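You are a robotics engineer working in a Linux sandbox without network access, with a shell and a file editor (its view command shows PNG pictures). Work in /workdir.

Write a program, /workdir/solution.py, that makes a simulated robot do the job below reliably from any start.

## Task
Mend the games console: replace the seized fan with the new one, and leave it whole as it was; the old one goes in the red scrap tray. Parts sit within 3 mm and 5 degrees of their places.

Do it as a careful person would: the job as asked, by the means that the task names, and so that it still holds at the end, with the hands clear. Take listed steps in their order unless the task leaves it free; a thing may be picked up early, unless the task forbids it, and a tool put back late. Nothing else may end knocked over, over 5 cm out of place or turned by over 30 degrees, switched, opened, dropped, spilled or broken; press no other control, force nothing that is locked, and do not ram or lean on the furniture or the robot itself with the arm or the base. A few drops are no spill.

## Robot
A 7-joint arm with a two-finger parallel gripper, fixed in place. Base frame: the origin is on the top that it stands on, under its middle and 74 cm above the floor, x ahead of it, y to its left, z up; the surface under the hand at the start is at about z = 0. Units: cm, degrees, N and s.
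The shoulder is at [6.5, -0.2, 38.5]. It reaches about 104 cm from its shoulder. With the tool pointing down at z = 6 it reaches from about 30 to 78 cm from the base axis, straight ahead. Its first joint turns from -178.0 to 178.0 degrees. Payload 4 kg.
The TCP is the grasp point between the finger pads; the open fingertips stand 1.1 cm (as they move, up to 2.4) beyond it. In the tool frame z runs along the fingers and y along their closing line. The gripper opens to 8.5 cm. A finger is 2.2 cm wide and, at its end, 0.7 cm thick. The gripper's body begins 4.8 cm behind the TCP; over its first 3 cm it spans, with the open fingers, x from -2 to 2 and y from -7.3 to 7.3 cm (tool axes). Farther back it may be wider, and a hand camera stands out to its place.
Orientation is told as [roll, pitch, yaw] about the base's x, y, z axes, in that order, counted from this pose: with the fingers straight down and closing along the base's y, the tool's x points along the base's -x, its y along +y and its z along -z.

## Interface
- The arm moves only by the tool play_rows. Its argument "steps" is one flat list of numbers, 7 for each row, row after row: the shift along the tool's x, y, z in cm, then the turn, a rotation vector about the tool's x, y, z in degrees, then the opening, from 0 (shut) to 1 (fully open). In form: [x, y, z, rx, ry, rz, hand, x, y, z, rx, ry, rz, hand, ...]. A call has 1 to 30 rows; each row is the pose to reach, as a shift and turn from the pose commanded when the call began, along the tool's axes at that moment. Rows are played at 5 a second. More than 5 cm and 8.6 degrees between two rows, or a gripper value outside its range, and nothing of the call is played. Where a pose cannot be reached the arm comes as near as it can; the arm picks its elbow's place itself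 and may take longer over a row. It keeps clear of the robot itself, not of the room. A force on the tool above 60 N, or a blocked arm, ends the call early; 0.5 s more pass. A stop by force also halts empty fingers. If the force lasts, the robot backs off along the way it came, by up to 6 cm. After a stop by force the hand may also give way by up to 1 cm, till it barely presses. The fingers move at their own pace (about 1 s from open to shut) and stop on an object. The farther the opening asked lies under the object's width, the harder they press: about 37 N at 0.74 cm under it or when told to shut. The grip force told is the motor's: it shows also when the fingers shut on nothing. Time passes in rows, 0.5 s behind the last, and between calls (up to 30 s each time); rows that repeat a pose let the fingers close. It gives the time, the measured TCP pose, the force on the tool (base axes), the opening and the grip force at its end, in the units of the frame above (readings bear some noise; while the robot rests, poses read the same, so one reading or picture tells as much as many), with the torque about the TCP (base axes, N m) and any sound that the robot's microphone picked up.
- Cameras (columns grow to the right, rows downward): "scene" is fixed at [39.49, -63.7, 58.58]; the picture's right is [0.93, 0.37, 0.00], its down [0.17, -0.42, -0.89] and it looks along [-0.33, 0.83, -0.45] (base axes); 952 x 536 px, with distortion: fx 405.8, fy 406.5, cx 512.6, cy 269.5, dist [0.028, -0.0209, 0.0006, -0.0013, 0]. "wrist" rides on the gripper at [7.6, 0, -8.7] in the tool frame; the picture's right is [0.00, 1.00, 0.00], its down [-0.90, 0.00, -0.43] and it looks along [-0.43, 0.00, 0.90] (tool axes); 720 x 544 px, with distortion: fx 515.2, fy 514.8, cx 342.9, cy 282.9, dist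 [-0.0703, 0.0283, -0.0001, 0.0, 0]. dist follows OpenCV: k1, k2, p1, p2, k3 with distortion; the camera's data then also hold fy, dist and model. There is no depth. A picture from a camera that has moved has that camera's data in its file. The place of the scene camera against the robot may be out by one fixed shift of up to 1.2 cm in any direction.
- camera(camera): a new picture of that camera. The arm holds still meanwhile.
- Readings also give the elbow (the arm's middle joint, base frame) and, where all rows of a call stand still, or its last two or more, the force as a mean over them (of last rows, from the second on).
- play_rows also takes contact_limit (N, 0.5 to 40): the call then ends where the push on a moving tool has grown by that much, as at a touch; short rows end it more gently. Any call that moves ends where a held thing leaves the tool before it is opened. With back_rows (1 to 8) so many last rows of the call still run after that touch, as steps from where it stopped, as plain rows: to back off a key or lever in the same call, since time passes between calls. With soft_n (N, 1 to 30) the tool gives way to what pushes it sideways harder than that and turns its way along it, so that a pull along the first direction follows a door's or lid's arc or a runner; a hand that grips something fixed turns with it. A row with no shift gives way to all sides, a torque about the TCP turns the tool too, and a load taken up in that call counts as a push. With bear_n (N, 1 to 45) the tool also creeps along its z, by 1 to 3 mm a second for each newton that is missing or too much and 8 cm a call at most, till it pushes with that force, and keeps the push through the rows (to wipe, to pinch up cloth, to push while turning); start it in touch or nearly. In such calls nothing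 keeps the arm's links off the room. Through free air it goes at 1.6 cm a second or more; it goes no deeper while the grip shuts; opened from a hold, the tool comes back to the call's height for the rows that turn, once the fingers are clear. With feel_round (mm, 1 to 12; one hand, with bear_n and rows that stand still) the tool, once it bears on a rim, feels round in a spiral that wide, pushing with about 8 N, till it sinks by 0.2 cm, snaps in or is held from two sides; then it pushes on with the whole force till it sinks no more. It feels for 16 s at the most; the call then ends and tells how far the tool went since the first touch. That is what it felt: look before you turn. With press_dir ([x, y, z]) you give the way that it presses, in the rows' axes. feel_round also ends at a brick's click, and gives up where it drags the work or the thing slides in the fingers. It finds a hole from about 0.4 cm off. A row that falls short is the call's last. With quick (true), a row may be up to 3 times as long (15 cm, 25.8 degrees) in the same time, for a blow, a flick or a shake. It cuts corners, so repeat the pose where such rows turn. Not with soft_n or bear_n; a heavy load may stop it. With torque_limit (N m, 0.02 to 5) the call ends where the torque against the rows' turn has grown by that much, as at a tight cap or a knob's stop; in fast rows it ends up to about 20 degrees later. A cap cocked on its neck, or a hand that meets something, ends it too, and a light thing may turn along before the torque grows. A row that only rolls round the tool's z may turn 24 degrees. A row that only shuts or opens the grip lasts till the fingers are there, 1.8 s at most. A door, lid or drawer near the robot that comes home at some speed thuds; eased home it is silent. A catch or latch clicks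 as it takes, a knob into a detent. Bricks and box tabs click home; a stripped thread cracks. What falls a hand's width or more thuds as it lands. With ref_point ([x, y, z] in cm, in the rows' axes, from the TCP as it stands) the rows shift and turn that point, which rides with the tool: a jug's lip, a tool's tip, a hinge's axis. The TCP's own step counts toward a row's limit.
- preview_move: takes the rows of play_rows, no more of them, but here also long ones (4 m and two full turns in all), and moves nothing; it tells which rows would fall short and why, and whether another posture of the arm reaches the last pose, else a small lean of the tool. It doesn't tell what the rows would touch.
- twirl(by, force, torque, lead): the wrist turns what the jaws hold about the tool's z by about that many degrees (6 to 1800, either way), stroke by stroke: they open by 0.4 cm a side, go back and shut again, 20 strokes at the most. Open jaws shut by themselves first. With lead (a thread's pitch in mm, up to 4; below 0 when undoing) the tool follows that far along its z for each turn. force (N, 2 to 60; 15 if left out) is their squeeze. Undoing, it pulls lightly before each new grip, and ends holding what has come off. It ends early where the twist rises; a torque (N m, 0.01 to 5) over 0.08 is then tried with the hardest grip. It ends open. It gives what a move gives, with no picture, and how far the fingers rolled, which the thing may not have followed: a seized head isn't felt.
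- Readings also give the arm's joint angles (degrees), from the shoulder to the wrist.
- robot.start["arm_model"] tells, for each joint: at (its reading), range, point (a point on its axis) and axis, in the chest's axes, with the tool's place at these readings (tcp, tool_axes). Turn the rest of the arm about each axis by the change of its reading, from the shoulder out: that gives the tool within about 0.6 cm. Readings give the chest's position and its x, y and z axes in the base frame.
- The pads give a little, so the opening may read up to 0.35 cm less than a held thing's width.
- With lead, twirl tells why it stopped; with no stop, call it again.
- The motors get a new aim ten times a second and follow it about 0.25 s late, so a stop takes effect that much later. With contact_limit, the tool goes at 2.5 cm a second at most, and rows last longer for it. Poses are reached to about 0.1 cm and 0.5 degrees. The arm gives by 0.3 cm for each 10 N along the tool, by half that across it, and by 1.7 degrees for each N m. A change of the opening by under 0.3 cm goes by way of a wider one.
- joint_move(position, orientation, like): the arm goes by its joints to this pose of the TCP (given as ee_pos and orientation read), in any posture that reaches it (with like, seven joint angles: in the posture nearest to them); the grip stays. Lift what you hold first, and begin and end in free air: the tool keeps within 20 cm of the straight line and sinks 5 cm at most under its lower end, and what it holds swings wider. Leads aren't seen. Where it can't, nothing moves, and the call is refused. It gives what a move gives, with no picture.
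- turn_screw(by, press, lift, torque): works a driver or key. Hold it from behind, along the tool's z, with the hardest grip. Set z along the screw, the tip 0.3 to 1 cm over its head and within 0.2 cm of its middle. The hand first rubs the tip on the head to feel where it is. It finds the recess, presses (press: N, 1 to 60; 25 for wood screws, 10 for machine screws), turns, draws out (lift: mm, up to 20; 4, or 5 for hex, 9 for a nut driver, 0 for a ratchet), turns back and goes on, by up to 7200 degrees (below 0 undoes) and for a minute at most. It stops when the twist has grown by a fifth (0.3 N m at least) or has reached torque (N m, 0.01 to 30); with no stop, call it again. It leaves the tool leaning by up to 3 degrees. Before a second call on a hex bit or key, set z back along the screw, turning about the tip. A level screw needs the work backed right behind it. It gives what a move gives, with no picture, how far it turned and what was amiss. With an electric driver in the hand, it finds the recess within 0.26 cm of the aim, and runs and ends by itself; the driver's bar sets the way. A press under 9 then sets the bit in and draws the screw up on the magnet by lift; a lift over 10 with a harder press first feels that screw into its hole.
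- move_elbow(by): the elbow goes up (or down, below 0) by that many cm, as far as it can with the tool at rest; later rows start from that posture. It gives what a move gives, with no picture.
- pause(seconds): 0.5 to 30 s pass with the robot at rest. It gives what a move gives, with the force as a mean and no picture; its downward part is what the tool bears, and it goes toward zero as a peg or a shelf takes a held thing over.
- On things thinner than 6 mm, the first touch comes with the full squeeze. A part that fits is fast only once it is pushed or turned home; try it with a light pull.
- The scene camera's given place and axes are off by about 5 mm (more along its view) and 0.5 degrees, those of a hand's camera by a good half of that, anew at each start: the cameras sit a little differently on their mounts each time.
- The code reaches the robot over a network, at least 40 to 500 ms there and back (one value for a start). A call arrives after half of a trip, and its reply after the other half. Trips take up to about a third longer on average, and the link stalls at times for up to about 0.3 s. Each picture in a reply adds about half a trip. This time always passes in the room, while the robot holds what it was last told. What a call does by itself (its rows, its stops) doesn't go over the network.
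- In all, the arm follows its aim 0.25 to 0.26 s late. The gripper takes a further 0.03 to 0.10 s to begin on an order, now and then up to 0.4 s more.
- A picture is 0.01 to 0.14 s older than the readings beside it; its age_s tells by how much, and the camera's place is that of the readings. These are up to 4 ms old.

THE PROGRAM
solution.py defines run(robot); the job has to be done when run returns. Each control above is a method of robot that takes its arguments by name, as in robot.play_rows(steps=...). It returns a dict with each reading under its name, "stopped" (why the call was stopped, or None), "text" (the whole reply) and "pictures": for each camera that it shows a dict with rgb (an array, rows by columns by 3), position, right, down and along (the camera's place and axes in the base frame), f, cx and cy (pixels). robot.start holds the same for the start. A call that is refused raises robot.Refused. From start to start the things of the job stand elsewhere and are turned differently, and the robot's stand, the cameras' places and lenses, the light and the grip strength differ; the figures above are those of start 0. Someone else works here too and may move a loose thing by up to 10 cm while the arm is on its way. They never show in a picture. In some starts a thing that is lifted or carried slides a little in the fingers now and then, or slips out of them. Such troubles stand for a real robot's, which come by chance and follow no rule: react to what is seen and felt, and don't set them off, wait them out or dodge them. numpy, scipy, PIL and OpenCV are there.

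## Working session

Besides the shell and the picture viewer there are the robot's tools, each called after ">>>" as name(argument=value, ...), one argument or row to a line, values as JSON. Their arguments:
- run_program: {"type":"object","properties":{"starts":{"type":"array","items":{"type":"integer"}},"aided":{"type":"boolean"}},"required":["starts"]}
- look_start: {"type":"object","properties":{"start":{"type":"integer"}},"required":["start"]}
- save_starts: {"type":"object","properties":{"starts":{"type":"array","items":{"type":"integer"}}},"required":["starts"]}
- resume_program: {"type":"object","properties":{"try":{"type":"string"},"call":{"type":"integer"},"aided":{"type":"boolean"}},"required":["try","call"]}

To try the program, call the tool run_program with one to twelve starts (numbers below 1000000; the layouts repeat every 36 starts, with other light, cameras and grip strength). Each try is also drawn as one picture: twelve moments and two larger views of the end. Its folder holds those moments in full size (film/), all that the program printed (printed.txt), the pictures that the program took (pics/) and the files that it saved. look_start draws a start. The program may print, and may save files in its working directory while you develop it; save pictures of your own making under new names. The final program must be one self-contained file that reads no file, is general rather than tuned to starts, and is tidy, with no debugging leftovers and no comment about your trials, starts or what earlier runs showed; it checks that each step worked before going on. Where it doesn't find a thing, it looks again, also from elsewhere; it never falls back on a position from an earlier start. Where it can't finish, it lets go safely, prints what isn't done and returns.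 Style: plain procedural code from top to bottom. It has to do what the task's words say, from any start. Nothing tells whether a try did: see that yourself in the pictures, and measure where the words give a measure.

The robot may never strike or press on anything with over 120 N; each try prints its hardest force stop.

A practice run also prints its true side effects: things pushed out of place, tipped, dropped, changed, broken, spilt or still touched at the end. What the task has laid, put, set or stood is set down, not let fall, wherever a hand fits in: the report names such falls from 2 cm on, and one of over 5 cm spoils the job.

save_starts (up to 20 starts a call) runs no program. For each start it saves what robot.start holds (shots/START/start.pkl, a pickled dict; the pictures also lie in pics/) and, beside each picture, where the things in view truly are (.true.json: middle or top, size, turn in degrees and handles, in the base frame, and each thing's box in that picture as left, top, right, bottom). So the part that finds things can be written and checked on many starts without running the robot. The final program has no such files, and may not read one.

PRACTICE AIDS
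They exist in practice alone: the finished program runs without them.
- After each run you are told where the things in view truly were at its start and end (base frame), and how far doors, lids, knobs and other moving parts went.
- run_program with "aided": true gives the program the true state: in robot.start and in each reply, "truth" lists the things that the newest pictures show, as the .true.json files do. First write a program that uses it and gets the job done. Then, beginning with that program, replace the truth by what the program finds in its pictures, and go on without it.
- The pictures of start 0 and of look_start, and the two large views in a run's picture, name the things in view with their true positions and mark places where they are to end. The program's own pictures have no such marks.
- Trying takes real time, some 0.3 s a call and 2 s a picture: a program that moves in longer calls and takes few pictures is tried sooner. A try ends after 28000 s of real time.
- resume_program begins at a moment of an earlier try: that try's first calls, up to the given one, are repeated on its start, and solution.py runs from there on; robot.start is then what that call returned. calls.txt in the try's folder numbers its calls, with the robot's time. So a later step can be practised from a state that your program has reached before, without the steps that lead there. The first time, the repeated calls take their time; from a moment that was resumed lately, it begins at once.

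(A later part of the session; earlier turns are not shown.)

View /workdir/view/m.png

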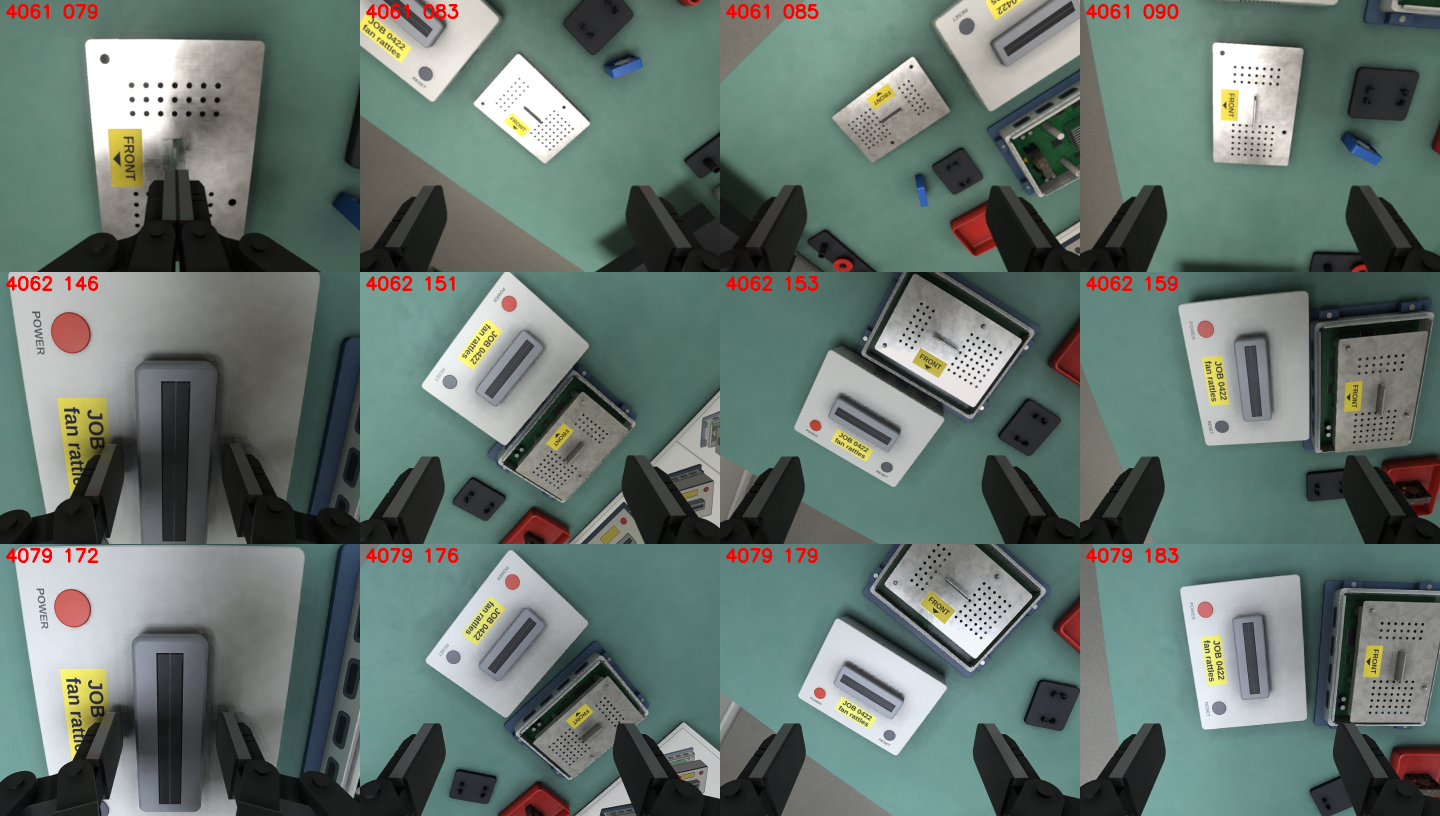

